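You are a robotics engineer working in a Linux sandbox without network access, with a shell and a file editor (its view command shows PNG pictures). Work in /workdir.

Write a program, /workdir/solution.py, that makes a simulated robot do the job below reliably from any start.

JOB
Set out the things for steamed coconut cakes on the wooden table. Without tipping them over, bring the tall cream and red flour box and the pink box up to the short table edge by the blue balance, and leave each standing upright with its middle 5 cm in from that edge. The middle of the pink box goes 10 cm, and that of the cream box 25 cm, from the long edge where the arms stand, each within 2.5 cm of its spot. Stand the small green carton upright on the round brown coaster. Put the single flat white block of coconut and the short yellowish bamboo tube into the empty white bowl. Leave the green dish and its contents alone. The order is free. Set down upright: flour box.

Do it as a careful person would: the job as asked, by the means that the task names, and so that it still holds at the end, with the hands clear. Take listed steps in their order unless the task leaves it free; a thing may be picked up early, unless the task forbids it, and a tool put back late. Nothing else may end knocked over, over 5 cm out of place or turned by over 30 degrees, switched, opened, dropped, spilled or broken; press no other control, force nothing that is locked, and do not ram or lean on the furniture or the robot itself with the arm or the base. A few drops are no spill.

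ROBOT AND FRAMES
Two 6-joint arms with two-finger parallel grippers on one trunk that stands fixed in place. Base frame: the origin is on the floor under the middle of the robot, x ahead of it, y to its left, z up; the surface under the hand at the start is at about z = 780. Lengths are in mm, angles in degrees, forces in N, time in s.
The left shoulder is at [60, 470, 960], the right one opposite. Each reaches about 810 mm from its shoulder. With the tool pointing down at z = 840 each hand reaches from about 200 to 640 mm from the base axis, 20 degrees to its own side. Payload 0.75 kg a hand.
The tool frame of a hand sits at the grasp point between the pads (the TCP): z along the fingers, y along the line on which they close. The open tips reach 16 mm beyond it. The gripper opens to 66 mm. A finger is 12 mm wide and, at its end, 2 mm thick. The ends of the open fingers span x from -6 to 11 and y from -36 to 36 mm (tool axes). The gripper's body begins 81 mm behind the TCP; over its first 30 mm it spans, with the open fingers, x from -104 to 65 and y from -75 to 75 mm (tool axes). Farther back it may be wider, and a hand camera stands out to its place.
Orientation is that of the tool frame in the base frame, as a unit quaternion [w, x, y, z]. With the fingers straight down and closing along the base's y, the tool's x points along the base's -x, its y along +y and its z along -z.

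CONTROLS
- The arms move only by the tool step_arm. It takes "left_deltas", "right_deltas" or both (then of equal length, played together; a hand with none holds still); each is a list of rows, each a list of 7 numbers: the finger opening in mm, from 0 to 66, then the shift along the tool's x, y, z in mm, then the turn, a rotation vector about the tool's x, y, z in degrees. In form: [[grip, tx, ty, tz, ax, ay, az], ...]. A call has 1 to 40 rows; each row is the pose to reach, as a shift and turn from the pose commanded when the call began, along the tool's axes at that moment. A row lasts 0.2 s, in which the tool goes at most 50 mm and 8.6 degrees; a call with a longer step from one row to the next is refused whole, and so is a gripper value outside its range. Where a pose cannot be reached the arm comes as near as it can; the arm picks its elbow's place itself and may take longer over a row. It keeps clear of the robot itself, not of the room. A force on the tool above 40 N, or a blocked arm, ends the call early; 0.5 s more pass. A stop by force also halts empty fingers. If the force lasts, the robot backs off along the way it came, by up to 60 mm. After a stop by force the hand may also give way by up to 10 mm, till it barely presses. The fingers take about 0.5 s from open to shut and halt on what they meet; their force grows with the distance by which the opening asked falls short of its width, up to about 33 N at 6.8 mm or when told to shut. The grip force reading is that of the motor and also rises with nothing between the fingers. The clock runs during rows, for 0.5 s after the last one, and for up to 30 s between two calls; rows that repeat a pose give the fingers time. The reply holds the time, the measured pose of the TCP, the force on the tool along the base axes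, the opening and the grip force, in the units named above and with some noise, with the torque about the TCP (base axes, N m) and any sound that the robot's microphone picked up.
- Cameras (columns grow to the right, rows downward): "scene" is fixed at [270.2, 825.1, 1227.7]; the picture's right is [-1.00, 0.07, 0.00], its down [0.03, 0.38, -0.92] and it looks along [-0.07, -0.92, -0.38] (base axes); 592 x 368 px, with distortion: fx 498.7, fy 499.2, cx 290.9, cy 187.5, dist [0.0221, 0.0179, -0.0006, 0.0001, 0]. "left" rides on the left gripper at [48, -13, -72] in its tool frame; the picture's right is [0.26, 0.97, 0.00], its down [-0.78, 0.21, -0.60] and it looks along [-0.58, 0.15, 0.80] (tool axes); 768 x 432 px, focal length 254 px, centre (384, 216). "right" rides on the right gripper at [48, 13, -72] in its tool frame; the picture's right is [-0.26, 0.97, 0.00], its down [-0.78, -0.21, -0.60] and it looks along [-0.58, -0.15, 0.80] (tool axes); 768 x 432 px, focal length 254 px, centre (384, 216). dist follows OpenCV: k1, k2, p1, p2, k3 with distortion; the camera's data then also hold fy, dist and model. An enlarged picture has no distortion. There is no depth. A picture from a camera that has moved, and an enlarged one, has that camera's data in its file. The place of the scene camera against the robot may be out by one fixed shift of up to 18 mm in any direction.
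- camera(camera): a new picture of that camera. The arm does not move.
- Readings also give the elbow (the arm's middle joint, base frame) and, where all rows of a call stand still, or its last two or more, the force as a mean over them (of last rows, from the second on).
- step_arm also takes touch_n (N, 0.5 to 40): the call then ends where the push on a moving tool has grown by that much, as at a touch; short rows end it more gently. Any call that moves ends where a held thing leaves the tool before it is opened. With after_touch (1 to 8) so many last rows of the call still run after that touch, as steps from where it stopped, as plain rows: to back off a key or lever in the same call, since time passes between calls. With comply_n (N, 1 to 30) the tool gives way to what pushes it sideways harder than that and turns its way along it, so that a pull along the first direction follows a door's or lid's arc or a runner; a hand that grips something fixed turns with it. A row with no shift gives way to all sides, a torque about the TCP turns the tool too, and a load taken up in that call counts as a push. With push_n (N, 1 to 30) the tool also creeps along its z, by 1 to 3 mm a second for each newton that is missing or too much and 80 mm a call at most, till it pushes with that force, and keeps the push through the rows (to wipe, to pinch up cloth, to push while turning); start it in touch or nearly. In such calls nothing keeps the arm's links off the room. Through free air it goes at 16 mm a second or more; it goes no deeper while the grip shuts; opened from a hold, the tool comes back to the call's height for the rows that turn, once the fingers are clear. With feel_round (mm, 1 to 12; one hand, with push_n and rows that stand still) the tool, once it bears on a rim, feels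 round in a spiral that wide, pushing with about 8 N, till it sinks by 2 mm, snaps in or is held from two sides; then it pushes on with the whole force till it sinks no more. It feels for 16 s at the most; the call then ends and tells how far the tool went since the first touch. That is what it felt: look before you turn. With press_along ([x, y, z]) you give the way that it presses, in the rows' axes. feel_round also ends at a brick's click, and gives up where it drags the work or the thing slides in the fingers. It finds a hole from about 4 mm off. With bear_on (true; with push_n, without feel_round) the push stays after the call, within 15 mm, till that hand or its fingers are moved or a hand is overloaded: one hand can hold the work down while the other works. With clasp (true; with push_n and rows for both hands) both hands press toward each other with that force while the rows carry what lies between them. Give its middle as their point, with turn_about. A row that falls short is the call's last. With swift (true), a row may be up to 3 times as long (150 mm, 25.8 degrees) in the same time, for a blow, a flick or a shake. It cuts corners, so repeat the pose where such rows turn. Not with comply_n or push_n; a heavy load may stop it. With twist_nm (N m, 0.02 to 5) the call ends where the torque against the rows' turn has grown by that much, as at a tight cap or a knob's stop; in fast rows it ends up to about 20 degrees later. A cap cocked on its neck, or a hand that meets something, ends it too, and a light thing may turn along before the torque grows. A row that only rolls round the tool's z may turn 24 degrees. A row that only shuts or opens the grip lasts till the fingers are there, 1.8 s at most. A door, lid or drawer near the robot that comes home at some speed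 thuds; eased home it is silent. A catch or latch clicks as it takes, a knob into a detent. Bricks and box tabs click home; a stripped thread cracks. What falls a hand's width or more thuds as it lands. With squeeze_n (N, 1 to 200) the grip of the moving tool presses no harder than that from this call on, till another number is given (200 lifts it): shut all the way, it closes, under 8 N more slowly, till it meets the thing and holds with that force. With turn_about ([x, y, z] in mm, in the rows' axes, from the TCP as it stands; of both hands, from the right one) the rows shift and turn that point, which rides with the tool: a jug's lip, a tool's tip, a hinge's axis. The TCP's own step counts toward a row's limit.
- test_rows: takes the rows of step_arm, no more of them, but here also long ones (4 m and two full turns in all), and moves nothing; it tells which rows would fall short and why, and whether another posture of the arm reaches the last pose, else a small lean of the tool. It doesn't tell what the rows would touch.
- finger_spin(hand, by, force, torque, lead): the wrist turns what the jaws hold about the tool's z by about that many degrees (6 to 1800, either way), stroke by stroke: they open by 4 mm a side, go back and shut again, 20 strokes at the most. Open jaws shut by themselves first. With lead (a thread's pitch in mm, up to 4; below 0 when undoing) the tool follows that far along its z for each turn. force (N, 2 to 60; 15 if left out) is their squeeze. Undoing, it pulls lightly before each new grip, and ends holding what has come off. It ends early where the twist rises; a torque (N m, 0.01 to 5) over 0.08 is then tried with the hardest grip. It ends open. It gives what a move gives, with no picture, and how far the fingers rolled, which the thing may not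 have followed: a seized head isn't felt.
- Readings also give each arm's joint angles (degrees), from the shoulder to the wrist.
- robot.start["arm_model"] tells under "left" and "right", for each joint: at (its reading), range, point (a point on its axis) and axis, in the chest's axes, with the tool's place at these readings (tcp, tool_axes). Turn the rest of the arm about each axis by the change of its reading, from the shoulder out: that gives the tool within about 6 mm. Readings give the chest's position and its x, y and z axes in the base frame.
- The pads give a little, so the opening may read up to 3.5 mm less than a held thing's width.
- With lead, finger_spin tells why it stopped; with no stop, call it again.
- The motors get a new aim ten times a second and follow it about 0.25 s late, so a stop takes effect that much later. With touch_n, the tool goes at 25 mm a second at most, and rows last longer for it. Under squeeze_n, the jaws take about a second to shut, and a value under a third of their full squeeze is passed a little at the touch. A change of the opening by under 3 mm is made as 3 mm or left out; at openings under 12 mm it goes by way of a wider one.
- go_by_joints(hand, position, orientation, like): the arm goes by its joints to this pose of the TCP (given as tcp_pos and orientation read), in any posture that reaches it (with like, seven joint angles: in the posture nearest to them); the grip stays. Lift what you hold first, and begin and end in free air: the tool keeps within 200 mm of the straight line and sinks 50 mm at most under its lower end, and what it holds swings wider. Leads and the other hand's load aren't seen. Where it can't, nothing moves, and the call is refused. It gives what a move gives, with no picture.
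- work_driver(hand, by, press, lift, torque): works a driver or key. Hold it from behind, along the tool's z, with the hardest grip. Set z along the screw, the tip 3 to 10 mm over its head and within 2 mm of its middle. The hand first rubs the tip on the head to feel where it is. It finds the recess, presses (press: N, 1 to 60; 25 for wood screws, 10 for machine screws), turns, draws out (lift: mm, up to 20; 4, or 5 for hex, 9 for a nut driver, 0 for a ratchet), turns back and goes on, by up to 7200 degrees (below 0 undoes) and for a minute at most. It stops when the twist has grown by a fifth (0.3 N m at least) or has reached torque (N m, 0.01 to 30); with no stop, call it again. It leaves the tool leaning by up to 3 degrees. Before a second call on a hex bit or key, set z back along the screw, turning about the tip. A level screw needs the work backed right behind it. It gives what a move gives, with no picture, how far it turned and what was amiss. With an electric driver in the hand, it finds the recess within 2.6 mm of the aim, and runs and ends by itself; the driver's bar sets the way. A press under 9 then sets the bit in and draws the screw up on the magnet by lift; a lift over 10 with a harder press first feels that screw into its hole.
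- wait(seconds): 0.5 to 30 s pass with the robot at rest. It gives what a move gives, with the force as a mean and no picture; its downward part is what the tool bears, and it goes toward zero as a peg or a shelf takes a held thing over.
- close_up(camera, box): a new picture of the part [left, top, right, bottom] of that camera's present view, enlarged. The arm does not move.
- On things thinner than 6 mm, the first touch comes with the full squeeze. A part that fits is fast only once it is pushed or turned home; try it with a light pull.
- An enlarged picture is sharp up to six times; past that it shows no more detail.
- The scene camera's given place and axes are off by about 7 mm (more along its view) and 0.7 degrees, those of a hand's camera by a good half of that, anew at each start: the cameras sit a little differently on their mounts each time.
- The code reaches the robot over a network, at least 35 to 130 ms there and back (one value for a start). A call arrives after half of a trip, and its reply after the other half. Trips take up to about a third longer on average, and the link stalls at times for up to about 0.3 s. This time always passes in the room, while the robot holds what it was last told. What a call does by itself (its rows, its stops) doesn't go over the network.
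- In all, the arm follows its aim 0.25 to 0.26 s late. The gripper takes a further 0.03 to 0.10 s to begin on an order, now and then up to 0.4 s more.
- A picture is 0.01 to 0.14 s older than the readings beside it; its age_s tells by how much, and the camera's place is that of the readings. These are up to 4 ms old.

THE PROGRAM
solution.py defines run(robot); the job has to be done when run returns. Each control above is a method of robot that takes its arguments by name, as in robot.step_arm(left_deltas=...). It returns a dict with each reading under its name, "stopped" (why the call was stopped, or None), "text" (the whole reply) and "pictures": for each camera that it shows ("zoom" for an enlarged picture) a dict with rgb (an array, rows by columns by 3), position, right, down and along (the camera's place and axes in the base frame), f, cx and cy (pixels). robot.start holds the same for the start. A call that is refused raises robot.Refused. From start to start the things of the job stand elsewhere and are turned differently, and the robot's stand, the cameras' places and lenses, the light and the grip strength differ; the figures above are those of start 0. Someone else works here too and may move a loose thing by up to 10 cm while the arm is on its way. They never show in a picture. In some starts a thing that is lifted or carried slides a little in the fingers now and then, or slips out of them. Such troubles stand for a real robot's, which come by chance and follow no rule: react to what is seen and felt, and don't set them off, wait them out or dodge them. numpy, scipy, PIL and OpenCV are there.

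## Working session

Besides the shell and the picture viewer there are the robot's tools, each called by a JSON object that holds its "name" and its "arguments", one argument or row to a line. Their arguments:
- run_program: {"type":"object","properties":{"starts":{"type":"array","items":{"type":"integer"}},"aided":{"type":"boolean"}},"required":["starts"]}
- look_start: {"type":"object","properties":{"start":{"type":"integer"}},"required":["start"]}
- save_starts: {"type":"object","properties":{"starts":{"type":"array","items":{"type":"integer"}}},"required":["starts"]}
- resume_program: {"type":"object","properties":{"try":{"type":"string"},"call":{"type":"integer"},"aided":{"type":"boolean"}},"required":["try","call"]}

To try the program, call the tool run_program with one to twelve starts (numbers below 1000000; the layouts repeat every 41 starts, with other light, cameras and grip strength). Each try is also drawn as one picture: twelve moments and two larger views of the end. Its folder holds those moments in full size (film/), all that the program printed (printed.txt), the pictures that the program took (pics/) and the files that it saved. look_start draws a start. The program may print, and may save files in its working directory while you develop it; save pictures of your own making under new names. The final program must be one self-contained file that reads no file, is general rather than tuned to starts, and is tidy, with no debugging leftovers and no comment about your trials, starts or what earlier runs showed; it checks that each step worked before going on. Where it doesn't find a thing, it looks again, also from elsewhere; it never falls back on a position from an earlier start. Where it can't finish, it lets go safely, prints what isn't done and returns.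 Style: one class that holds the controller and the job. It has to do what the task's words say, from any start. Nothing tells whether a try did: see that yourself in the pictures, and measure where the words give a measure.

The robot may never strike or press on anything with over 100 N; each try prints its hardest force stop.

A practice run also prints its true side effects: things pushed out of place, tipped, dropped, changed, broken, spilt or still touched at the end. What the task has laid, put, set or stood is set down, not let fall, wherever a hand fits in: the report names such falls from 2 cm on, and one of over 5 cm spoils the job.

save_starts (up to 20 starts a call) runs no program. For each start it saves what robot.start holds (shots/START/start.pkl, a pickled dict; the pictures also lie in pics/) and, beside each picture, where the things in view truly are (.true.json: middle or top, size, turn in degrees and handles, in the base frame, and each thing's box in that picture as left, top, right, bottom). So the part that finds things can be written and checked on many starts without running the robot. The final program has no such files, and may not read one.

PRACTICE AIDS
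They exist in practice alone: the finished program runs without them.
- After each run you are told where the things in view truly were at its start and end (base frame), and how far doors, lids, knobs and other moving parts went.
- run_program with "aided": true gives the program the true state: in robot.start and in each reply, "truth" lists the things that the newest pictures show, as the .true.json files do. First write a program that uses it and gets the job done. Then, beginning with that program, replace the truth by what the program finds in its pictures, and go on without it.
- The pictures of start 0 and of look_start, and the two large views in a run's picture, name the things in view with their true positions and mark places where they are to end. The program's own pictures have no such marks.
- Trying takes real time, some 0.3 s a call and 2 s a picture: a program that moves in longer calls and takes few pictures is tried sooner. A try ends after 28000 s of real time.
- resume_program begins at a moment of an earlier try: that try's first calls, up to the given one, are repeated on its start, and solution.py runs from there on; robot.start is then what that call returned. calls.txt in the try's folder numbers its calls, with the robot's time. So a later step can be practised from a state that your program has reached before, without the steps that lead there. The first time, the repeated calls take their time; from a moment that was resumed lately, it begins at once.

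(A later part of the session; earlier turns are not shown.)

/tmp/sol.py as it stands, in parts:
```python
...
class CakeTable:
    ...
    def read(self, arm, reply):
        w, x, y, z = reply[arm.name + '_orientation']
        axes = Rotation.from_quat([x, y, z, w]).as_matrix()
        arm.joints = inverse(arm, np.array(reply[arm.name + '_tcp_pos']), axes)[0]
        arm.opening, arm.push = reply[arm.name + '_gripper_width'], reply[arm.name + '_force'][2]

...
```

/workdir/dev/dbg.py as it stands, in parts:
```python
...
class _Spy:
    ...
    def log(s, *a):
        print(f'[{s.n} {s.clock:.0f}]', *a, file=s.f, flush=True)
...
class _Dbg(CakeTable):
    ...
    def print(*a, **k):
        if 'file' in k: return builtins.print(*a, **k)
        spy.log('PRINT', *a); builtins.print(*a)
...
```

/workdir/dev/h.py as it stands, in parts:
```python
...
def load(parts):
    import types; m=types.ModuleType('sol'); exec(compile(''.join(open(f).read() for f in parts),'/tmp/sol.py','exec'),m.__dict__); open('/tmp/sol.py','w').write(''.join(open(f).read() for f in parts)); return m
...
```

```bash
cd /workdir && cat > /tmp/o.py <<'E'
import pickle,sys,glob
for run in sorted(glob.glob('runs/019_*')+glob.glob('runs/02*')+['runs/016_start128']):
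    try: t=pickle.load(open(run+'/tape.pkl','rb'))
    except Exception as e: continue
    for i,(k,kw,o) in enumerate(t):
        if o.get('stopped') and 'left the tool' in o['stopped']:
            side='left' if 'left hand' in o['stopped'] else 'right'
            print(run,i+1,side,[(round(x[2][side+'_gripper_width']),round(x[2][side+'_gripper_force']),round(x[2][side+'_tcp_pos'][2])) for x in t[i-2:i+13] if x[0]!='camera'])
            print('   ',[l for l in o['text'].split('\n') if 'sound' in l or 'stop' in l])
E
python3 /tmp/o.py; grep -n -A12 'held thing left' runs/019_start215/log.txt | cut -c1-200 | head -30
```

```text
runs/016_start128 205 right [(66, 0, 833), (40, 8, 833), (35, 11, 858), (35, 11, 858), (35, 12, 883), (35, 11, 875), (35, 11, 874), (35, 12, 869), (35, 12, 863), (35, 11, 858), (35, 12, 854), (35, 12, 850), (35, 12, 847)]
    ['stopped in row 3 (right hand): the held thing left the tool; the commanded pose is now the measured one']
runs/019_start215 203 left [(66, 0, 838), (39, 10, 837), (35, 9, 858), (35, 9, 858), (35, 10, 853), (35, 10, 845), (35, 10, 843), (35, 11, 841), (35, 10, 841), (56, 0, 841), (56, 0, 917), (66, 0, 918), (66, 0, 919)]
    ['stopped in row 3 (left hand): the held thing left the tool; the commanded pose is now the measured one']
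runs/021_start229 154 left [(40, 10, 843), (25, 0, 885), (0, 23, 941), (66, 0, 941), (66, 0, 942), (66, 0, 1057), (66, 0, 1058), (66, 0, 959), (66, 0, 958), (66, 0, 860), (66, 0, 858)]
    ['stopped in row 4 (left hand): the held thing left the tool; the commanded pose is now the measured one']
runs/021_start234 296 left [(40, 9, 823), (24, 0, 835), (0, 25, 895), (66, 0, 896), (66, 0, 896), (66, 0, 1064), (66, 0, 1064), (66, 0, 964), (66, 0, 963), (66, 0, 861), (66, 0, 860)]
    ['stops so far: 2, the hardest at 47 N', 'stopped in row 5 (left hand): the held thing left the tool; the commanded pose is now the measured one']
runs/021_start236 197 left [(19, 0, 883), (0, 1, 885), (0, 1, 962), (66, 0, 967), (66, 0, 967), (66, 0, 1065), (66, 0, 1065), (66, 0, 974), (66, 0, 973), (66, 0, 907), (66, 0, 906)]
    ['stopped in row 1 (left hand): the held thing left the tool; the commanded pose is now the measured one']
runs/022_start243 190 left [(66, 0, 835), (40, 9, 831), (24, 9, 855), (0, 0, 930), (66, 0, 932), (66, 0, 933), (66, 0, 1056), (66, 0, 1056), (66, 0, 1010), (66, 0, 1009), (66, 0, 964), (66, 0, 964)]
    ['stopped in row 3 (left hand): the held thing left the tool; the commanded pose is now the measured one']
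runs/022_start244 181 left [(40, 9, 860), (35, 10, 912), (35, 9, 858), (35, 9, 857), (35, 10, 854), (35, 10, 849), (35, 10, 845), (35, 10, 840), (35, 10, 836), (35, 10, 831), (35, 9, 826), (35, 10, 822), (35, 9, 822), (56, 0, 819)]
    ['stopped in row 4 (left hand): the held thing left the tool; the commanded pose is now the measured one']
runs/022_start250 192 right [(35, 9, 858), (21, 0, 930), (0, 0, 1008), (66, 0, 1010), (66, 0, 1011), (66, 0, 1067), (66, 0, 1067), (66, 0, 1008), (66, 0, 1007), (66, 0, 943), (66, 0, 943)]
    ['stopped in row 5 (right hand): the held thing left the tool; the commanded pose is now the measured one']
74:[203 239] STOP stopped in row 3 (left hand): the held thing left the tool; the commanded pose is now the measured one
75:[203 239] PRINT Trouble: the left arm has stopped: stopped in row 3 (left hand): the held thing left the tool; the commanded pose is now the measured one.
76-[205 240]   HOLD tube [-3.6 -1.5  5.5] [ 0.  -2.5 -0. ]
77-[205 240]   look l [242.4  82.8 856.5 -45.2  15.1] res [-0.2  0.9 -0.4  0.1 -0.2 -0.2] | None  | held  w35.0 |  
78-[205 240] PRINT Trouble: the tube cannot be set down as planned.
79-[210 244]   lowered [ 0.3  0.2 -1.1 -0.1  0.2] [2.1, -6.0, 0.2]
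80-[211 246]   grip 56.0 -> 56.1 0.0 [242.3  82.8 839.5 -45.1  15.3]
81-[213 249]   grip 66.0 -> 66.0 0.0 [226.2  97.9 917.  -45.2  15. ]
82-[215 250]   look l [225.9  97.3 917.7 -45.   15.1] res [-0.4  0.5 -0.2 -0.1  0.   0. ] | tube   | tube1.0:0.76 coco0.4:0.53 
83-[215 250] PICK tube left [246.5  77.7 836.5 -45.   20. ] -> [383.7 103.6 867.5 -45.   20. ] bowl w40.0 c6
84-[218 257]   look l [227.3  96.8 912.8 -44.8  20. ] res [-0.4  0.5 -0.3 -0.1 -0.  -0. ] | tube   | tube1.0:0.90 coco0.6:0.58 
85-[221 259]   look l [238.8  85.8 876.8 -45.1  20.2] res [-0.6  0.6 -0.5  0.  -0.1  0. ] | tube   | tube1.0:0.91 coco0.3:0.01 
86-[224 265]   grip 0 -> 35.0 9.3 [251.4  72.6 838.  -44.5  20.6]
87-[227 268]   look l [251.7  71.9 862.2 -44.5  20.7] res [-0.5  0.6 -0.2  0.1 -0.1  0.1] | None  | held  w35.0 | dish0.3:0.63 coco0.4:0.17 
```

```bash
cd /workdir && cat > /tmp/o.py <<'E'
import pickle,sys,glob,re
rows=[]
for run in sorted(glob.glob('runs/019_*')+glob.glob('runs/02*')+glob.glob('runs/015_*')+glob.glob('runs/014_*')):
    L=open(run+'/log.txt').read().split('PICK ')
    for seg in L[1:]:
        if seg.startswith('tube'):
            g=re.findall(r'grip 0 -> ([\d.]+) ([\d.]+) \[([^\]]*)\]',seg)
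            w=re.findall(r' w([\d.]+) \|',seg)
            if g: print(run[5:],seg.split()[1][0],g[-1][0],g[-1][1],g[-1][2].split()[2],g[-1][2].split()[4],[round(float(x)) for x in w],'SLIP' if 'slipped' in seg else 'stop' if 'left the tool' in seg else '',re.findall(r'lowered \[([^\]]*)\]',seg)[-1].split()[2] if 'lowered' in seg else '')
E
python3 /tmp/o.py
```

```text
014_start15 l 35.4 8.9 834.4 19.9 [35, 35, 35, 35, 35]  -1.1
014_start16 l 36.3 9.1 834.8 9.9 [36, 36, 36]  -0.6
014_start17 r 35.4 8.2 835. 9.8 [35, 35, 35]  -0.2
014_start18 l 34.9 8.6 834.8 -0.2 [35, 35, 35]  -1.8
014_start19 l 35.6 9.7 834.9 10.2 [36, 36, 36]  -1.
014_start20 r 36.3 9.0 834.1 10.1 [36, 36, 36, 36]  -1.1
014_start21 l 35.1 9.1 835.7 -4.9 [35, 35, 35]  1.1
014_start22 l 34.7 9.7 834.7 10. [35, 35, 35]  -2.3
014_start33 r 35.0 9.0 836.8 15.3 [35, 35, 35]  6.2
014_start34 l 40.3 8.9 834.2 4.9 [40, 40, 40]  0.6
015_start18 l 38.4 9.0 834.3 -5.1 [38, 38, 38, 38]  -4.4
015_start23 l 36.7 9.6 834.5 -0.1 [36, 36, 36]  -1.9
015_start24 l 38.9 9.7 833.3 4.4 [37, 37, 37, 37]  -0.1
015_start25 l 37.2 9.3 833.8 -0.3 [37, 37, 37]  0.6
015_start26 r 35.9 8.8 834.6 -0.2 [36, 36, 36]  -1.1
015_start27 l 35.0 9.3 834.2 0. [35, 35, 35]  0.4
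015_start28 l 35.3 9.2 833.9 -0.3 [35, 35, 35]  -2.9
015_start29 l 40.3 9.6 833.6 -0.1 [40, 40, 40]  -4.9
015_start30 l 40.4 8.8 835.1 5. [40, 40, 40]  -1.7
015_start31 l 40.2 11.1 835.4 10.1 [40, 40, 40, 35, 35]  2.
015_start32 l 40.3 8.9 836.1 10.4 [40, 40, 40]  -1.5
015_start35 l 34.9 9.3 837.3 15.1 [35, 35, 35]  -0.1
019_start205 l 40.3 9.1 832.9 -0. [40, 40, 40, 40]  -3.3
019_start206 r 40.3 9.8 833.7 4.6 [40, 40, 40, 40]  -0.7
019_start207 r 36.5 8.2 835.9 9.9 [36, 36, 36, 36, 36]  -1.
019_start208 l 34.9 10.2 835.6 10.2 [35, 35, 35, 35, 35]  -0.7
019_start209 r 35.5 9.3 836.4 9.7 [36, 36, 36, 36, 36]  -0.1
019_start210 r 38.6 8.8 834.8 10.1 [37, 37, 37, 37]  1.
019_start211 l 35.3 8.8 835.3 10.1 [35, 35, 35, 35, 35]  -1.
019_start213 r 38.0 11.8 836.3 -5.3 [38, 36, 36, 36]  -1.9
019_start214 r 40.2 9.1 837.6 15.5 [40, 40, 40, 40]  -0.9
019_start215 l 39.3 10.4 835.7 14.8 [35] stop -1.1
019_start215 l 35.0 9.3 838. 20.6 [35, 35, 35, 35]  -0.6
019_start216 l 36.2 8.9 835.3 19.9 [36, 36, 36, 36, 36, 36]  0.1
020_start212 l 35.4 8.9 834.9 -0. [35, 35, 35, 35]  -0.4
020_start217 l 39.4 9.2 837.5 15.3 [39, 39, 39, 39, 39]  -0.2
020_start218 l 39.8 10.6 836.1 15.4 [40, 40, 40, 40]  -0.8
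020_start219 l 40.3 8.7 836.5 20.3 [40, 40, 40, 40]  0.7
020_start220 l 35.4 8.8 835.6 15. [35, 35, 35, 35, 35, 35, 35]  0.7
020_start221 l 35.8 8.8 835.2 -5. [36, 36, 36, 36]  -0.7
020_start222 r 34.8 9.5 836.1 9.7 [35, 35, 35, 35]  -0.3
020_start223 l 36.2 9.5 835.3 -5. [36, 36, 35, 35]  -1.
020_start224 l 37.2 9.2 837.2 9.9 [37, 37, 37, 37]  -0.2
020_start225 r 38.0 9.2 833.3 39.9 [38, 38, 38, 38, 36, 36, 36]  -0.1
020_start226 l 35.1 9.6 834.5 -5.3 [35, 35, 35, 35]  -1.2
020_start227 l 34.9 9.4 836.8 10.5 [35, 35, 35, 35]  -0.3
021_start228 l 37.6 9.8 835. 0.2 [38, 38, 38, 38]  -5.8
021_start229 l 36.9 9.1 832.7 4.8 [35, 35, 35, 35, 35, 35]  -11.8
021_start230 l 37.7 9.2 834.8 -0.3 [37, 37, 37, 37, 37]  -6.8
021_start231 r 38.9 8.8 834.4 -0.2 [39, 39, 39, 39]  -0.8
021_start232 l 35.1 9.2 836.1 -0.2 [35, 35, 35, 35]  -2.1
021_start233 l 35.5 9.9 833.6 -0.4 [35, 35, 35, 35, 35]  -1.8
021_start234 l 40.3 8.8 835.7 5.1 [40, 40, 40, 40]  -0.6
021_start235 l 40.3 9.1 834.4 4.8 [40, 40, 40, 40]  -0.3
021_start236 l 40.0 11.9 835.6 10.2 [40, 19] SLIP 
021_start236 l 34.9 11.2 835. 9.8 [35, 35, 35, 35]  -2.5
021_start237 l 40.3 9.1 837.1 10.3 [40, 40, 40, 40]  -0.6
021_start238 r 34.9 11.2 833.9 15.1 [35, 35, 35, 35]  -1.3
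021_start239 l 40.3 9.4 834.5 5.2 [40, 40, 40, 40]  1.7
022_start234 l 40.3 8.7 833.9 -0.3 [40, 40, 40, 40]  0.4
022_start240 l 35.0 8.3 836.6 15.1 [35, 35, 35, 35, 35]  -1.8
022_start241 l 37.0 10.1 835.3 4.8 [36, 36, 36, 36]  -1.6
022_start242 l 35.3 9.5 833.9 4.9 [35, 35, 35, 35]  -0.5
022_start243 l 39.8 8.9 834.1 4.7 [] SLIP 
022_start243 l 40.3 9.3 835.1 5. [40, 40, 40, 40, 40]  -1.1
022_start244 l 40.0 9.1 835.1 4.9 [40] stop -13.1
022_start244 l 34.9 9.8 833.9 9.7 [35, 35, 35, 35]  0.6
022_start245 l 39.8 8.5 837.3 10. [40, 40, 40, 40]  0.3
022_start246 l 40.3 9.0 834. -0.1 [40, 40, 40, 40]  -1.2
022_start247 r 40.3 8.7 834.9 4.8 [40, 40, 40, 40]  -0.7
022_start248 r 36.3 9.8 834.9 10.1 [36, 36, 36, 36]  -1.8
022_start249 l 35.0 9.3 834.4 9.8 [35, 35, 35, 35, 35]  0.3
022_start250 r 35.2 9.7 835.8 10.3 [35] SLIP 
022_start250 r 37.2 8.9 797.5 5.1 [37, 37, 37, 37, 37]  -0.6
```

{"name": "run_program", "arguments": {
  "starts": [251,252,253,254,255,256,257,258,259,260,261,262]
}}

```text
start 251: the program ran to its end; ended at 276 s after 224 calls; force stops 0; side effects: none; picture: runs/023_start251/film.png
truly, at the start (base frame, mm): jelly powder box middle [255.0, -273.0, 845.0], turned 0.0 degrees; wooden table top [625.0, 350.0, 780.0], turned 0.0 degrees; rice flour box middle [416.0, -252.0, 870.0], turned 0.0 degrees; coconut milk carton middle [464.0, -176.0, 835.0], turned -86.0 degrees; coaster middle [287.0, -165.0, 783.0], turned 4.0 degrees; coconut piece middle [369.0, 133.0, 788.0], turned -26.0 degrees; egg bowl middle [430.0, -38.0, 816.0], turned 87.0 degrees; bamboo tube middle [288.0, 70.0, 815.0], turned -80.0 degrees; balance weight plate middle [510.0, -550.0, 861.0], turned to 0.0 degrees (shut 0.0, open 12.0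); dumpling middle [387.0, 350.0, 799.0], turned -28.0 degrees; dumpling middle [324.0, 334.0, 801.0], turned 85.0 degrees; dumpling middle [428.0, 300.0, 801.0], turned -22.0 degrees; dumpling tray middle [370.0, 300.0, 796.0], turned 0.0 degrees; dumpling middle [323.0, 266.0, 801.0], turned -13.0 degrees; balance beam middle [620.0, -550.0, 832.0], turned to -0.0 degrees (shut 0.0, open 7.0); bread slice middle [370.0, 680.0, 787.0]
truly, at the end (base frame, mm): jelly powder box middle [301.0, -349.0, 845.0], turned 0.0 degrees; rice flour box middle [448.0, -348.0, 870.0], turned 0.0 degrees; coconut milk carton middle [288.0, -164.0, 841.0], turned -102.0 degrees; coaster middle [287.0, -165.0, 783.0], turned 4.0 degrees; coconut piece middle [432.0, -41.0, 803.0], turned -44.0 degrees; egg bowl middle [430.0, -38.0, 816.0], turned 86.0 degrees; bamboo tube middle [432.0, -37.0, 846.0], turned -64.0 degrees; dumpling middle [324.0, 334.0, 801.0], turned 85.0 degrees; dumpling middle [323.0, 266.0, 801.0], turned -13.0 degrees; dumpling tray middle [370.0, 300.0, 796.0], turned 0.0 degrees; dumpling middle [390.0, 240.0, 799.0], turned 0.0 degrees; dumpling middle [428.0, 300.0, 801.0], turned -22.0 degrees; balance weight plate middle [510.0, -550.0, 861.0], turned to 0.0 degrees (shut 0.0, open 12.0)
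truly, parts that move: balance weight plate turns from 0 (shut) to 12 (open) degrees: 0 at the start, 0 to 0 on the way, 0 at the end; balance beam turns from 0 (shut) to 7 (open) degrees: -0 at the start, -0 to -0 on the way, -0 at the end; balance goods pan turns from 0 (shut) to 12 (open) degrees: 0 at the start, 0 to 0 on the way, 0 at the end
Trouble: something has been moved.
All is set out.

start 252: the program ran to its end; ended at 281 s after 230 calls; force stops 0; side effects: none; picture: runs/023_start252/film.png
truly, at the start (base frame, mm): jelly powder box middle [330.0, -147.0, 845.0], turned 0.0 degrees; wooden table top [625.0, 350.0, 780.0], turned 0.0 degrees; rice flour box middle [490.0, -323.0, 870.0], turned 0.0 degrees; coconut milk carton middle [523.0, -246.0, 835.0], turned -53.0 degrees; coaster middle [476.0, -129.0, 783.0], turned 156.0 degrees; coconut piece middle [271.0, 204.0, 788.0], turned -158.0 degrees; egg bowl middle [425.0, 28.0, 816.0], turned -84.0 degrees; bamboo tube middle [231.0, 136.0, 815.0], turned -79.0 degrees; balance weight plate middle [510.0, -550.0, 861.0], turned to 0.0 degrees (shut 0.0, open 12.0); balance beam middle [620.0, -550.0, 832.0], turned to -0.0 degrees (shut 0.0, open 7.0); dumpling middle [390.0, 316.0, 799.0], turned 0.0 degrees; dumpling middle [323.0, 342.0, 801.0], turned -13.0 degrees; market balance middle [620.0, -550.0, 802.0], turned 0.0 degrees; balance goods pan middle [730.0, -550.0, 885.0], turned to 0.0 degrees (shut 0.0, open 12.0); tempeh slice middle [610.0, 130.0, 791.0], turned 0.0 degrees
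truly, at the end (base frame, mm): jelly powder box middle [301.0, -347.0, 845.0], turned 0.0 degrees; wooden table top [625.0, 350.0, 780.0], turned 0.0 degrees; rice flour box middle [448.0, -349.0, 870.0], turned 0.0 degrees; coconut milk carton middle [475.0, -128.0, 841.0], turned 8.0 degrees; coaster middle [476.0, -129.0, 783.0], turned 156.0 degrees; coconut piece middle [426.0, 27.0, 803.0], turned -151.0 degrees; egg bowl middle [425.0, 28.0, 816.0], turned -84.0 degrees; bamboo tube middle [427.0, 28.0, 846.0], turned -75.0 degrees; dumpling middle [323.0, 342.0, 801.0], turned -13.0 degrees; dumpling middle [390.0, 316.0, 799.0], turned 0.0 degrees; dumpling tray middle [370.0, 376.0, 796.0], turned 0.0 degrees; balance weight plate middle [510.0, -550.0, 861.0], turned to 0.0 degrees (shut 0.0, open 12.0)
truly, parts that move: balance weight plate turns from 0 (shut) to 12 (open) degrees: 0 at the start, 0 to 0 on the way, 0 at the end; balance beam turns from 0 (shut) to 7 (open) degrees: -0 at the start, -0 to -0 on the way, -0 at the end; balance goods pan turns from 0 (shut) to 12 (open) degrees: 0 at the start, 0 to 0 on the way, 0 at the end
Trouble: something has been moved.
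All is set out.

start 253: the program ran to its end; ended at 252 s after 217 calls; force stops 0; side effects: none; picture: runs/023_start253/film.png
truly, at the start (base frame, mm): jelly powder box middle [317.0, -278.0, 845.0], turned 0.0 degrees; rice flour box middle [499.0, -197.0, 870.0], turned 0.0 degrees; coconut milk carton middle [536.0, -46.0, 835.0], turned 173.0 degrees; coaster middle [339.0, -118.0, 783.0], turned 30.0 degrees; coconut piece middle [292.0, 262.0, 788.0], turned 104.0 degrees; egg bowl middle [440.0, 107.0, 816.0], turned 0.0 degrees; bamboo tube middle [307.0, 136.0, 815.0], turned -93.0 degrees; dumpling middle [390.0, 377.0, 799.0], turned 0.0 degrees; tempeh slice middle [610.0, 191.0, 791.0], turned 0.0 degrees; balance weight plate middle [510.0, -500.0, 861.0], turned to 0.0 degrees (shut 0.0, open 12.0); tempeh slice middle [610.0, 227.0, 791.0], turned 0.0 degrees; dumpling middle [323.0, 403.0, 801.0], turned -13.0 degrees; tempeh dish middle [610.0, 227.0, 795.0], turned 0.0 degrees; tempeh slice middle [610.0, 263.0, 791.0], turned 0.0 degrees; dumpling tray middle [370.0, 437.0, 796.0], turned 0.0 degrees; dumpling middle [428.0, 437.0, 801.0], turned -22.0 degrees
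truly, at the end (base frame, mm): jelly powder box middle [302.0, -299.0, 845.0], turned 0.0 degrees; wooden table top [625.0, 400.0, 780.0], turned 0.0 degrees; rice flour box middle [449.0, -298.0, 870.0], turned 1.0 degrees; coconut milk carton middle [338.0, -118.0, 841.0], turned -158.0 degrees; coaster middle [339.0, -118.0, 783.0], turned 30.0 degrees; coconut piece middle [436.0, 103.0, 803.0], turned 111.0 degrees; egg bowl middle [436.0, 106.0, 816.0], turned 0.0 degrees; bamboo tube middle [437.0, 105.0, 846.0], turned -97.0 degrees; dumpling tray middle [370.0, 437.0, 796.0], turned 0.0 degrees; balance weight plate middle [510.0, -500.0, 861.0], turned to 0.0 degrees (shut 0.0, open 12.0)
truly, parts that move: balance weight plate turns from 0 (shut) to 12 (open) degrees: 0 at the start, 0 to 0 on the way, 0 at the end; balance beam turns from 0 (shut) to 7 (open) degrees: -0 at the start, -0 to -0 on the way, -0 at the end; balance goods pan turns from 0 (shut) to 12 (open) degrees: 0 at the start, 0 to 0 on the way, 0 at the end
Trouble: something has been moved.
All is set out.

start 254: the program ran to its end; ended at 272 s after 226 calls; force stops 0; side effects: none; picture: runs/023_start254/film.png
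truly, at the start (base frame, mm): jelly powder box middle [405.0, -362.0, 845.0], turned 0.0 degrees; rice flour box middle [555.0, -374.0, 870.0], turned 0.0 degrees; coconut milk carton middle [577.0, -306.0, 835.0], turned -26.0 degrees; coaster middle [370.0, -275.0, 783.0], turned 0.0 degrees; coconut piece middle [323.0, 83.0, 788.0], turned 7.0 degrees; egg bowl middle [397.0, -123.0, 816.0], turned -81.0 degrees; bamboo tube middle [226.0, -31.0, 815.0], turned -135.0 degrees; bread slice middle [370.0, 630.0, 787.0]; dumpling middle [387.0, 285.0, 799.0], turned -28.0 degrees; dumpling middle [324.0, 269.0, 801.0], turned 85.0 degrees; dumpling middle [428.0, 235.0, 801.0], turned -22.0 degrees; dumpling tray middle [370.0, 235.0, 796.0], turned 0.0 degrees; coffee bean bowl middle [630.0, 580.0, 811.0], turned 0.0 degrees; balance weight plate middle [510.0, -600.0, 861.0], turned to 0.0 degrees (shut 0.0, open 12.0); dumpling middle [323.0, 201.0, 801.0], turned -13.0 degrees; dumpling middle [390.0, 175.0, 799.0], turned 0.0 degrees
truly, at the end (base frame, mm): jelly powder box middle [300.0, -400.0, 845.0], turned 0.0 degrees; wooden table top [625.0, 300.0, 780.0], turned 0.0 degrees; rice flour box middle [451.0, -399.0, 870.0], turned -1.0 degrees; coconut milk carton middle [369.0, -274.0, 841.0], turned -11.0 degrees; coaster middle [370.0, -275.0, 783.0], turned 0.0 degrees; coconut piece middle [397.0, -121.0, 803.0], turned -7.0 degrees; egg bowl middle [397.0, -123.0, 816.0], turned -81.0 degrees; bamboo tube middle [398.0, -123.0, 846.0], turned -111.0 degrees; dumpling middle [324.0, 269.0, 801.0], turned 85.0 degrees; dumpling middle [387.0, 285.0, 799.0], turned -28.0 degrees; dumpling middle [323.0, 201.0, 801.0], turned -13.0 degrees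; dumpling tray middle [370.0, 235.0, 796.0], turned 0.0 degrees; dumpling middle [390.0, 175.0, 799.0], turned 0.0 degrees; dumpling middle [428.0, 235.0, 801.0], turned -22.0 degrees
truly, parts that move: balance weight plate turns from 0 (shut) to 12 (open) degrees: 0 at the start, 0 to 0 on the way, 0 at the end; balance beam turns from 0 (shut) to 7 (open) degrees: -0 at the start, -0 to -0 on the way, -0 at the end; balance goods pan turns from 0 (shut) to 12 (open) degrees: 0 at the start, 0 to 0 on the way, 0 at the end
All is set out.

start 255: the program ran to its end; ended at 238 s after 205 calls; force stops 0; side effects: none; picture: runs/023_start255/film.png
truly, at the start (base frame, mm): jelly powder box middle [249.0, -427.0, 845.0], turned 0.0 degrees; wooden table top [625.0, 300.0, 780.0], turned 0.0 degrees; rice flour box middle [441.0, -358.0, 870.0], turned 0.0 degrees; coconut milk carton middle [511.0, -168.0, 835.0], turned 84.0 degrees; coaster middle [355.0, -206.0, 783.0], turned 161.0 degrees; coconut piece middle [289.0, 60.0, 788.0], turned 5.0 degrees; egg bowl middle [440.0, -38.0, 816.0], turned 0.0 degrees; bamboo tube middle [320.0, -24.0, 815.0], turned -129.0 degrees; dumpling middle [387.0, 342.0, 799.0], turned -28.0 degrees; dumpling middle [324.0, 326.0, 801.0], turned 85.0 degrees; bread slice middle [370.0, 630.0, 787.0]; dumpling middle [428.0, 292.0, 801.0], turned -22.0 degrees; dumpling tray middle [370.0, 292.0, 796.0], turned 0.0 degrees; dumpling middle [323.0, 258.0, 801.0], turned -13.0 degrees; dumpling middle [390.0, 232.0, 799.0], turned 0.0 degrees; coffee bean bowl middle [630.0, 580.0, 811.0], turned 0.0 degrees
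truly, at the end (base frame, mm): jelly powder box middle [301.0, -398.0, 845.0], turned 0.0 degrees; wooden table top [625.0, 300.0, 780.0], turned 0.0 degrees; rice flour box middle [450.0, -398.0, 870.0], turned 0.0 degrees; coconut milk carton middle [357.0, -206.0, 841.0], turned 69.0 degrees; coaster middle [355.0, -205.0, 783.0], turned 161.0 degrees; coconut piece middle [440.0, -39.0, 803.0], turned 20.0 degrees; egg bowl middle [440.0, -38.0, 816.0], turned 0.0 degrees; bamboo tube middle [442.0, -40.0, 846.0], turned -114.0 degrees; dumpling middle [324.0, 326.0, 801.0], turned 85.0 degrees; dumpling middle [323.0, 258.0, 801.0], turned -13.0 degrees; dumpling middle [387.0, 342.0, 799.0], turned -28.0 degrees; dumpling tray middle [370.0, 292.0, 796.0], turned 0.0 degrees; dumpling middle [390.0, 232.0, 799.0], turned 0.0 degrees; dumpling middle [428.0, 292.0, 801.0], turned -22.0 degrees
truly, parts that move: balance weight plate turns from 0 (shut) to 12 (open) degrees: 0 at the start, 0 to 0 on the way, 0 at the end; balance beam turns from 0 (shut) to 7 (open) degrees: -0 at the start, -0 to -0 on the way, -0 at the end; balance goods pan turns from 0 (shut) to 12 (open) degrees: 0 at the start, 0 to 0 on the way, 0 at the end
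All is set out.

start 256: the program ran to its end; ended at 266 s after 224 calls; force stops 0; side effects: none; picture: runs/023_start256/film.png
truly, at the start (base frame, mm): jelly powder box middle [318.0, -254.0, 845.0], turned 0.0 degrees; rice flour box middle [455.0, -128.0, 870.0], turned 0.0 degrees; coconut milk carton middle [476.0, -54.0, 835.0], turned -153.0 degrees; coaster middle [248.0, -7.0, 783.0], turned -2.0 degrees; coconut piece middle [319.0, 257.0, 788.0], turned -134.0 degrees; egg bowl middle [387.0, 100.0, 816.0], turned 0.0 degrees; bamboo tube middle [246.0, 79.0, 815.0], turned -5.0 degrees; tempeh slice middle [557.0, 184.0, 791.0], turned 0.0 degrees; tempeh slice middle [557.0, 220.0, 791.0], turned 0.0 degrees; tempeh dish middle [557.0, 220.0, 795.0], turned 0.0 degrees; tempeh slice middle [557.0, 256.0, 791.0], turned 0.0 degrees; dumpling middle [337.0, 370.0, 799.0], turned 0.0 degrees; dumpling middle [270.0, 396.0, 801.0], turned -13.0 degrees; dumpling middle [375.0, 430.0, 801.0], turned -22.0 degrees; dumpling tray middle [317.0, 430.0, 796.0], turned 0.0 degrees; dumpling middle [271.0, 464.0, 801.0], turned 85.0 degrees
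truly, at the end (base frame, mm): jelly powder box middle [301.0, -349.0, 845.0], turned 0.0 degrees; wooden table top [625.0, 350.0, 780.0], turned 0.0 degrees; rice flour box middle [451.0, -349.0, 870.0], turned 0.0 degrees; coconut milk carton middle [249.0, -6.0, 841.0], turned -138.0 degrees; coaster middle [248.0, -7.0, 783.0], turned -3.0 degrees; coconut piece middle [387.0, 100.0, 803.0], turned 168.0 degrees; egg bowl middle [387.0, 100.0, 816.0], turned 0.0 degrees; bamboo tube middle [386.0, 100.0, 846.0], turned -2.0 degrees; dumpling middle [270.0, 396.0, 801.0], turned -13.0 degrees; dumpling middle [337.0, 370.0, 799.0], turned 0.0 degrees; dumpling tray middle [317.0, 430.0, 796.0], turned 0.0 degrees; balance weight plate middle [510.0, -550.0, 861.0], turned to 0.0 degrees (shut 0.0, open 12.0)
truly, parts that move: balance weight plate turns from 0 (shut) to 12 (open) degrees: 0 at the start, 0 to 0 on the way, 0 at the end; balance beam turns from 0 (shut) to 7 (open) degrees: -0 at the start, -0 to -0 on the way, -0 at the end; balance goods pan turns from 0 (shut) to 12 (open) degrees: 0 at the start, 0 to 0 on the way, 0 at the end
All is set out.

start 257: the program ran to its end; ended at 276 s after 217 calls; force stops 1, the hardest at 40 N; side effects: none; picture: runs/023_start257/film.png
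truly, at the start (base frame, mm): jelly powder box middle [379.0, -295.0, 845.0], turned 0.0 degrees; wooden table top [625.0, 300.0, 780.0], turned 0.0 degrees; rice flour box middle [523.0, -357.0, 870.0], turned 0.0 degrees; coconut milk carton middle [545.0, -189.0, 835.0], turned -132.0 degrees; coaster middle [350.0, -151.0, 783.0], turned 12.0 degrees; coconut piece middle [343.0, 146.0, 788.0], turned -2.0 degrees; egg bowl middle [519.0, 50.0, 816.0], turned 0.0 degrees; bamboo tube middle [401.0, -6.0, 815.0], turned 117.0 degrees; dumpling middle [402.0, 346.0, 801.0], turned -13.0 degrees; balance weight plate middle [510.0, -600.0, 861.0], turned to 0.0 degrees (shut 0.0, open 12.0)
truly, at the end (base frame, mm): jelly powder box middle [300.0, -399.0, 845.0], turned 0.0 degrees; wooden table top [625.0, 300.0, 780.0], turned 0.0 degrees; rice flour box middle [449.0, -400.0, 870.0], turned -1.0 degrees; coconut milk carton middle [351.0, -152.0, 841.0], turned -103.0 degrees; coaster middle [350.0, -151.0, 783.0], turned 12.0 degrees; coconut piece middle [520.0, 51.0, 803.0], turned -32.0 degrees; egg bowl middle [519.0, 50.0, 816.0], turned 0.0 degrees; bamboo tube middle [520.0, 48.0, 846.0], turned 90.0 degrees; dumpling middle [469.0, 320.0, 799.0], turned 0.0 degrees; dumpling tray middle [449.0, 380.0, 796.0], turned 0.0 degrees; dumpling middle [507.0, 380.0, 801.0], turned -22.0 degrees
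truly, parts that move: balance weight plate turns from 0 (shut) to 12 (open) degrees: 0 at the start, 0 to 0 on the way, 0 at the end; balance beam turns from 0 (shut) to 7 (open) degrees: -0 at the start, -0 to -0 on the way, -0 at the end; balance goods pan turns from 0 (shut) to 12 (open) degrees: 0 at the start, 0 to 0 on the way, 0 at the end
Trouble: the left arm has stopped: stopped in row 1 (left hand): the force on the tool passed its limit at 40 N (the readings are from after the stop); the commanded pose is now the measured one.
All is set out.

start 258: the program ran to its end; ended at 313 s after 266 calls; force stops 0; side effects: none; picture: runs/023_start258/film.png
truly, at the start (base frame, mm): jelly powder box middle [408.0, -273.0, 845.0], turned 0.0 degrees; wooden table top [625.0, 350.0, 780.0], turned 0.0 degrees; rice flour box middle [538.0, -366.0, 870.0], turned 0.0 degrees; coconut milk carton middle [565.0, -228.0, 835.0], turned 38.0 degrees; coaster middle [236.0, -231.0, 783.0], turned -97.0 degrees; coconut piece middle [331.0, 169.0, 788.0], turned 32.0 degrees; egg bowl middle [440.0, -10.0, 816.0], turned 0.0 degrees; bamboo tube middle [245.0, 89.0, 815.0], turned 33.0 degrees; dumpling middle [390.0, 260.0, 799.0], turned 0.0 degrees; dumpling middle [323.0, 286.0, 801.0], turned -13.0 degrees; balance weight plate middle [510.0, -550.0, 861.0], turned to 0.0 degrees (shut 0.0, open 12.0); tempeh slice middle [610.0, 74.0, 791.0], turned 0.0 degrees; dumpling tray middle [370.0, 320.0, 796.0], turned 0.0 degrees; tempeh slice middle [610.0, 110.0, 791.0], turned 0.0 degrees; dumpling middle [428.0, 320.0, 801.0], turned -22.0 degrees; tempeh dish middle [610.0, 110.0, 795.0], turned 0.0 degrees
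truly, at the end (base frame, mm): jelly powder box middle [300.0, -351.0, 845.0], turned 0.0 degrees; wooden table top [625.0, 350.0, 780.0], turned 0.0 degrees; rice flour box middle [450.0, -350.0, 870.0], turned -1.0 degrees; coconut milk carton middle [235.0, -229.0, 841.0], turned 84.0 degrees; coaster middle [237.0, -230.0, 783.0], turned -97.0 degrees; coconut piece middle [442.0, -8.0, 803.0], turned -14.0 degrees; egg bowl middle [440.0, -7.0, 816.0], turned 0.0 degrees; bamboo tube middle [441.0, -8.0, 846.0], turned 2.0 degrees; dumpling middle [324.0, 354.0, 801.0], turned 85.0 degrees; dumpling middle [323.0, 286.0, 801.0], turned -13.0 degrees; dumpling middle [387.0, 370.0, 799.0], turned -28.0 degrees; dumpling tray middle [370.0, 320.0, 796.0], turned 0.0 degrees; dumpling middle [390.0, 260.0, 799.0], turned 0.0 degrees; dumpling middle [428.0, 320.0, 801.0], turned -22.0 degrees; balance weight plate middle [510.0, -550.0, 861.0], turned to 0.0 degrees (shut 0.0, open 12.0)
truly, parts that move: balance weight plate turns from 0 (shut) to 12 (open) degrees: 0 at the start, 0 to 0 on the way, 0 at the end; balance beam turns from 0 (shut) to 7 (open) degrees: -0 at the start, -0 to -0 on the way, -0 at the end; balance goods pan turns from 0 (shut) to 12 (open) degrees: 0 at the start, 0 to 0 on the way, 0 at the end
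Trouble: the bowl is no longer at its place.
All is set out.

start 259: the program ran to its end; ended at 284 s after 248 calls; force stops 0; side effects: none; picture: runs/023_start259/film.png
truly, at the start (base frame, mm): jelly powder box middle [379.0, -273.0, 845.0], turned 0.0 degrees; wooden table top [625.0, 300.0, 780.0], turned 0.0 degrees; rice flour box middle [524.0, -391.0, 870.0], turned 0.0 degrees; coconut milk carton middle [549.0, -115.0, 835.0], turned 106.0 degrees; coaster middle [362.0, -158.0, 783.0], turned 17.0 degrees; coconut piece middle [481.0, 218.0, 788.0], turned 126.0 degrees; egg bowl middle [473.0, 45.0, 816.0], turned -173.0 degrees; bamboo tube middle [308.0, 110.0, 815.0], turned 157.0 degrees; dumpling middle [439.0, 320.0, 799.0], turned 0.0 degrees; dumpling middle [372.0, 346.0, 801.0], turned -13.0 degrees
truly, at the end (base frame, mm): jelly powder box middle [300.0, -398.0, 845.0], turned 0.0 degrees; wooden table top [625.0, 300.0, 780.0], turned 0.0 degrees; rice flour box middle [450.0, -398.0, 870.0], turned 0.0 degrees; coconut milk carton middle [364.0, -156.0, 841.0], turned 106.0 degrees; coaster middle [363.0, -158.0, 783.0], turned 17.0 degrees; coconut piece middle [471.0, 45.0, 803.0], turned 126.0 degrees; egg bowl middle [473.0, 45.0, 816.0], turned -173.0 degrees; bamboo tube middle [484.0, 37.0, 846.0], turned 132.0 degrees; dumpling middle [372.0, 346.0, 801.0], turned -13.0 degrees; dumpling middle [439.0, 320.0, 799.0], turned 0.0 degrees; dumpling tray middle [419.0, 380.0, 796.0], turned 0.0 degrees
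truly, parts that move: balance weight plate turns from 0 (shut) to 12 (open) degrees: 0 at the start, 0 to 0 on the way, 0 at the end; balance beam turns from 0 (shut) to 7 (open) degrees: -0 at the start, -0 to -0 on the way, -0 at the end; balance goods pan turns from 0 (shut) to 12 (open) degrees: 0 at the start, 0 to 0 on the way, 0 at the end
Trouble: the flour box has slid in the fingers.
Trouble: the flour box has slid in the fingers.
Trouble: the tube has slipped out.
All is set out.

start 260: the program ran to its end; ended at 265 s after 215 calls; force stops 0; side effects: none; picture: runs/023_start260/film.png
truly, at the start (base frame, mm): jelly powder box middle [376.0, -349.0, 845.0], turned 0.0 degrees; rice flour box middle [524.0, -291.0, 870.0], turned 0.0 degrees; coconut milk carton middle [570.0, -135.0, 835.0], turned -45.0 degrees; coaster middle [433.0, -143.0, 783.0], turned 156.0 degrees; coconut piece middle [480.0, 140.0, 788.0], turned -79.0 degrees; egg bowl middle [490.0, 14.0, 816.0], turned 0.0 degrees; bamboo tube middle [317.0, 124.0, 815.0], turned 107.0 degrees; balance weight plate middle [560.0, -600.0, 861.0], turned to 0.0 degrees (shut 0.0, open 12.0); dumpling middle [440.0, 284.0, 799.0], turned 0.0 degrees; dumpling middle [373.0, 310.0, 801.0], turned -13.0 degrees; dumpling tray middle [420.0, 344.0, 796.0], turned 0.0 degrees
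truly, at the end (base frame, mm): jelly powder box middle [347.0, -400.0, 845.0], turned 0.0 degrees; rice flour box middle [496.0, -399.0, 870.0], turned 0.0 degrees; coconut milk carton middle [433.0, -144.0, 841.0], turned -44.0 degrees; coaster middle [433.0, -143.0, 783.0], turned 156.0 degrees; coconut piece middle [489.0, 12.0, 803.0], turned -64.0 degrees; egg bowl middle [488.0, 14.0, 816.0], turned 0.0 degrees; bamboo tube middle [489.0, 14.0, 846.0], turned 107.0 degrees; dumpling middle [374.0, 378.0, 801.0], turned 85.0 degrees; dumpling middle [373.0, 310.0, 801.0], turned -13.0 degrees; dumpling tray middle [420.0, 344.0, 796.0], turned 0.0 degrees; dumpling middle [437.0, 394.0, 799.0], turned -28.0 degrees; dumpling middle [440.0, 284.0, 799.0], turned 0.0 degrees; dumpling middle [478.0, 344.0, 801.0], turned -22.0 degrees
truly, parts that move: balance weight plate turns from 0 (shut) to 12 (open) degrees: 0 at the start, 0 to 0 on the way, 0 at the end; balance beam turns from 0 (shut) to 7 (open) degrees: -0 at the start, -0 to -0 on the way, -0 at the end; balance goods pan turns from 0 (shut) to 12 (open) degrees: 0 at the start, 0 to 0 on the way, 0 at the end
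All is set out.

start 261: the program ran to its end; ended at 274 s after 233 calls; force stops 0; side effects: none; picture: runs/023_start261/film.png
truly, at the start (base frame, mm): jelly powder box middle [329.0, -375.0, 845.0], turned 0.0 degrees; wooden table top [625.0, 300.0, 780.0], turned 0.0 degrees; rice flour box middle [562.0, -361.0, 870.0], turned 0.0 degrees; coconut milk carton middle [578.0, -199.0, 835.0], turned 115.0 degrees; coaster middle [441.0, -168.0, 783.0], turned -44.0 degrees; coconut piece middle [315.0, 179.0, 788.0], turned -87.0 degrees; egg bowl middle [506.0, 50.0, 816.0], turned 0.0 degrees; bamboo tube middle [220.0, 19.0, 815.0], turned -66.0 degrees; dumpling middle [389.0, 346.0, 801.0], turned -13.0 degrees; dumpling middle [456.0, 320.0, 799.0], turned 0.0 degrees
truly, at the end (base frame, mm): jelly powder box middle [301.0, -400.0, 845.0], turned 0.0 degrees; wooden table top [625.0, 300.0, 780.0], turned 0.0 degrees; rice flour box middle [450.0, -399.0, 870.0], turned 0.0 degrees; coconut milk carton middle [441.0, -168.0, 841.0], turned 101.0 degrees; coaster middle [441.0, -168.0, 783.0], turned -44.0 degrees; coconut piece middle [508.0, 49.0, 803.0], turned -64.0 degrees; egg bowl middle [506.0, 50.0, 816.0], turned 0.0 degrees; bamboo tube middle [507.0, 49.0, 846.0], turned -76.0 degrees; dumpling middle [456.0, 320.0, 799.0], turned 0.0 degrees; dumpling tray middle [436.0, 380.0, 796.0], turned 0.0 degrees
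truly, parts that move: balance weight plate turns from 0 (shut) to 12 (open) degrees: 0 at the start, 0 to 0 on the way, 0 at the end; balance beam turns from 0 (shut) to 7 (open) degrees: -0 at the start, -0 to -0 on the way, -0 at the end; balance goods pan turns from 0 (shut) to 12 (open) degrees: 0 at the start, 0 to 0 on the way, 0 at the end
Trouble: something has been moved.
All is set out.

start 262: the program ran to its end; ended at 266 s after 217 calls; force stops 0; side effects: none; picture: runs/023_start262/film.png
truly, at the start (base frame, mm): jelly powder box middle [265.0, -182.0, 845.0], turned 0.0 degrees; wooden table top [625.0, 350.0, 780.0], turned 0.0 degrees; rice flour box middle [502.0, -189.0, 870.0], turned 0.0 degrees; coconut milk carton middle [545.0, -98.0, 835.0], turned 69.0 degrees; coaster middle [394.0, -98.0, 783.0], turned 174.0 degrees; coconut piece middle [418.0, 233.0, 788.0], turned 180.0 degrees; egg bowl middle [378.0, 73.0, 816.0], turned -93.0 degrees; bamboo tube middle [248.0, 4.0, 815.0], turned -40.0 degrees; tempeh slice middle [557.0, 184.0, 791.0], turned 0.0 degrees; tempeh slice middle [557.0, 220.0, 791.0], turned 0.0 degrees; dumpling middle [337.0, 370.0, 799.0], turned 0.0 degrees; tempeh dish middle [557.0, 220.0, 795.0], turned 0.0 degrees
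truly, at the end (base frame, mm): jelly powder box middle [301.0, -349.0, 845.0], turned 0.0 degrees; wooden table top [625.0, 350.0, 780.0], turned 0.0 degrees; rice flour box middle [449.0, -348.0, 870.0], turned 0.0 degrees; coconut milk carton middle [392.0, -97.0, 841.0], turned 99.0 degrees; coaster middle [394.0, -98.0, 783.0], turned 174.0 degrees; coconut piece middle [378.0, 77.0, 803.0], turned 165.0 degrees; egg bowl middle [379.0, 79.0, 816.0], turned -93.0 degrees; bamboo tube middle [381.0, 77.0, 846.0], turned -30.0 degrees; dumpling middle [270.0, 396.0, 801.0], turned -13.0 degrees; dumpling middle [337.0, 370.0, 799.0], turned 0.0 degrees; dumpling middle [271.0, 464.0, 801.0], turned 85.0 degrees; dumpling tray middle [317.0, 430.0, 796.0], turned 0.0 degrees; dumpling middle [334.0, 480.0, 799.0], turned -28.0 degrees; dumpling middle [375.0, 430.0, 801.0], turned -22.0 degrees; balance weight plate middle [510.0, -550.0, 861.0], turned to 0.0 degrees (shut 0.0, open 12.0)
truly, parts that move: balance weight plate turns from 0 (shut) to 12 (open) degrees: 0 at the start, 0 to 0 on the way, 0 at the end; balance beam turns from 0 (shut) to 7 (open) degrees: -0 at the start, -0 to -0 on the way, -0 at the end; balance goods pan turns from 0 (shut) to 12 (open) degrees: 0 at the start, 0 to 0 on the way, 0 at the end
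All is set out.
```

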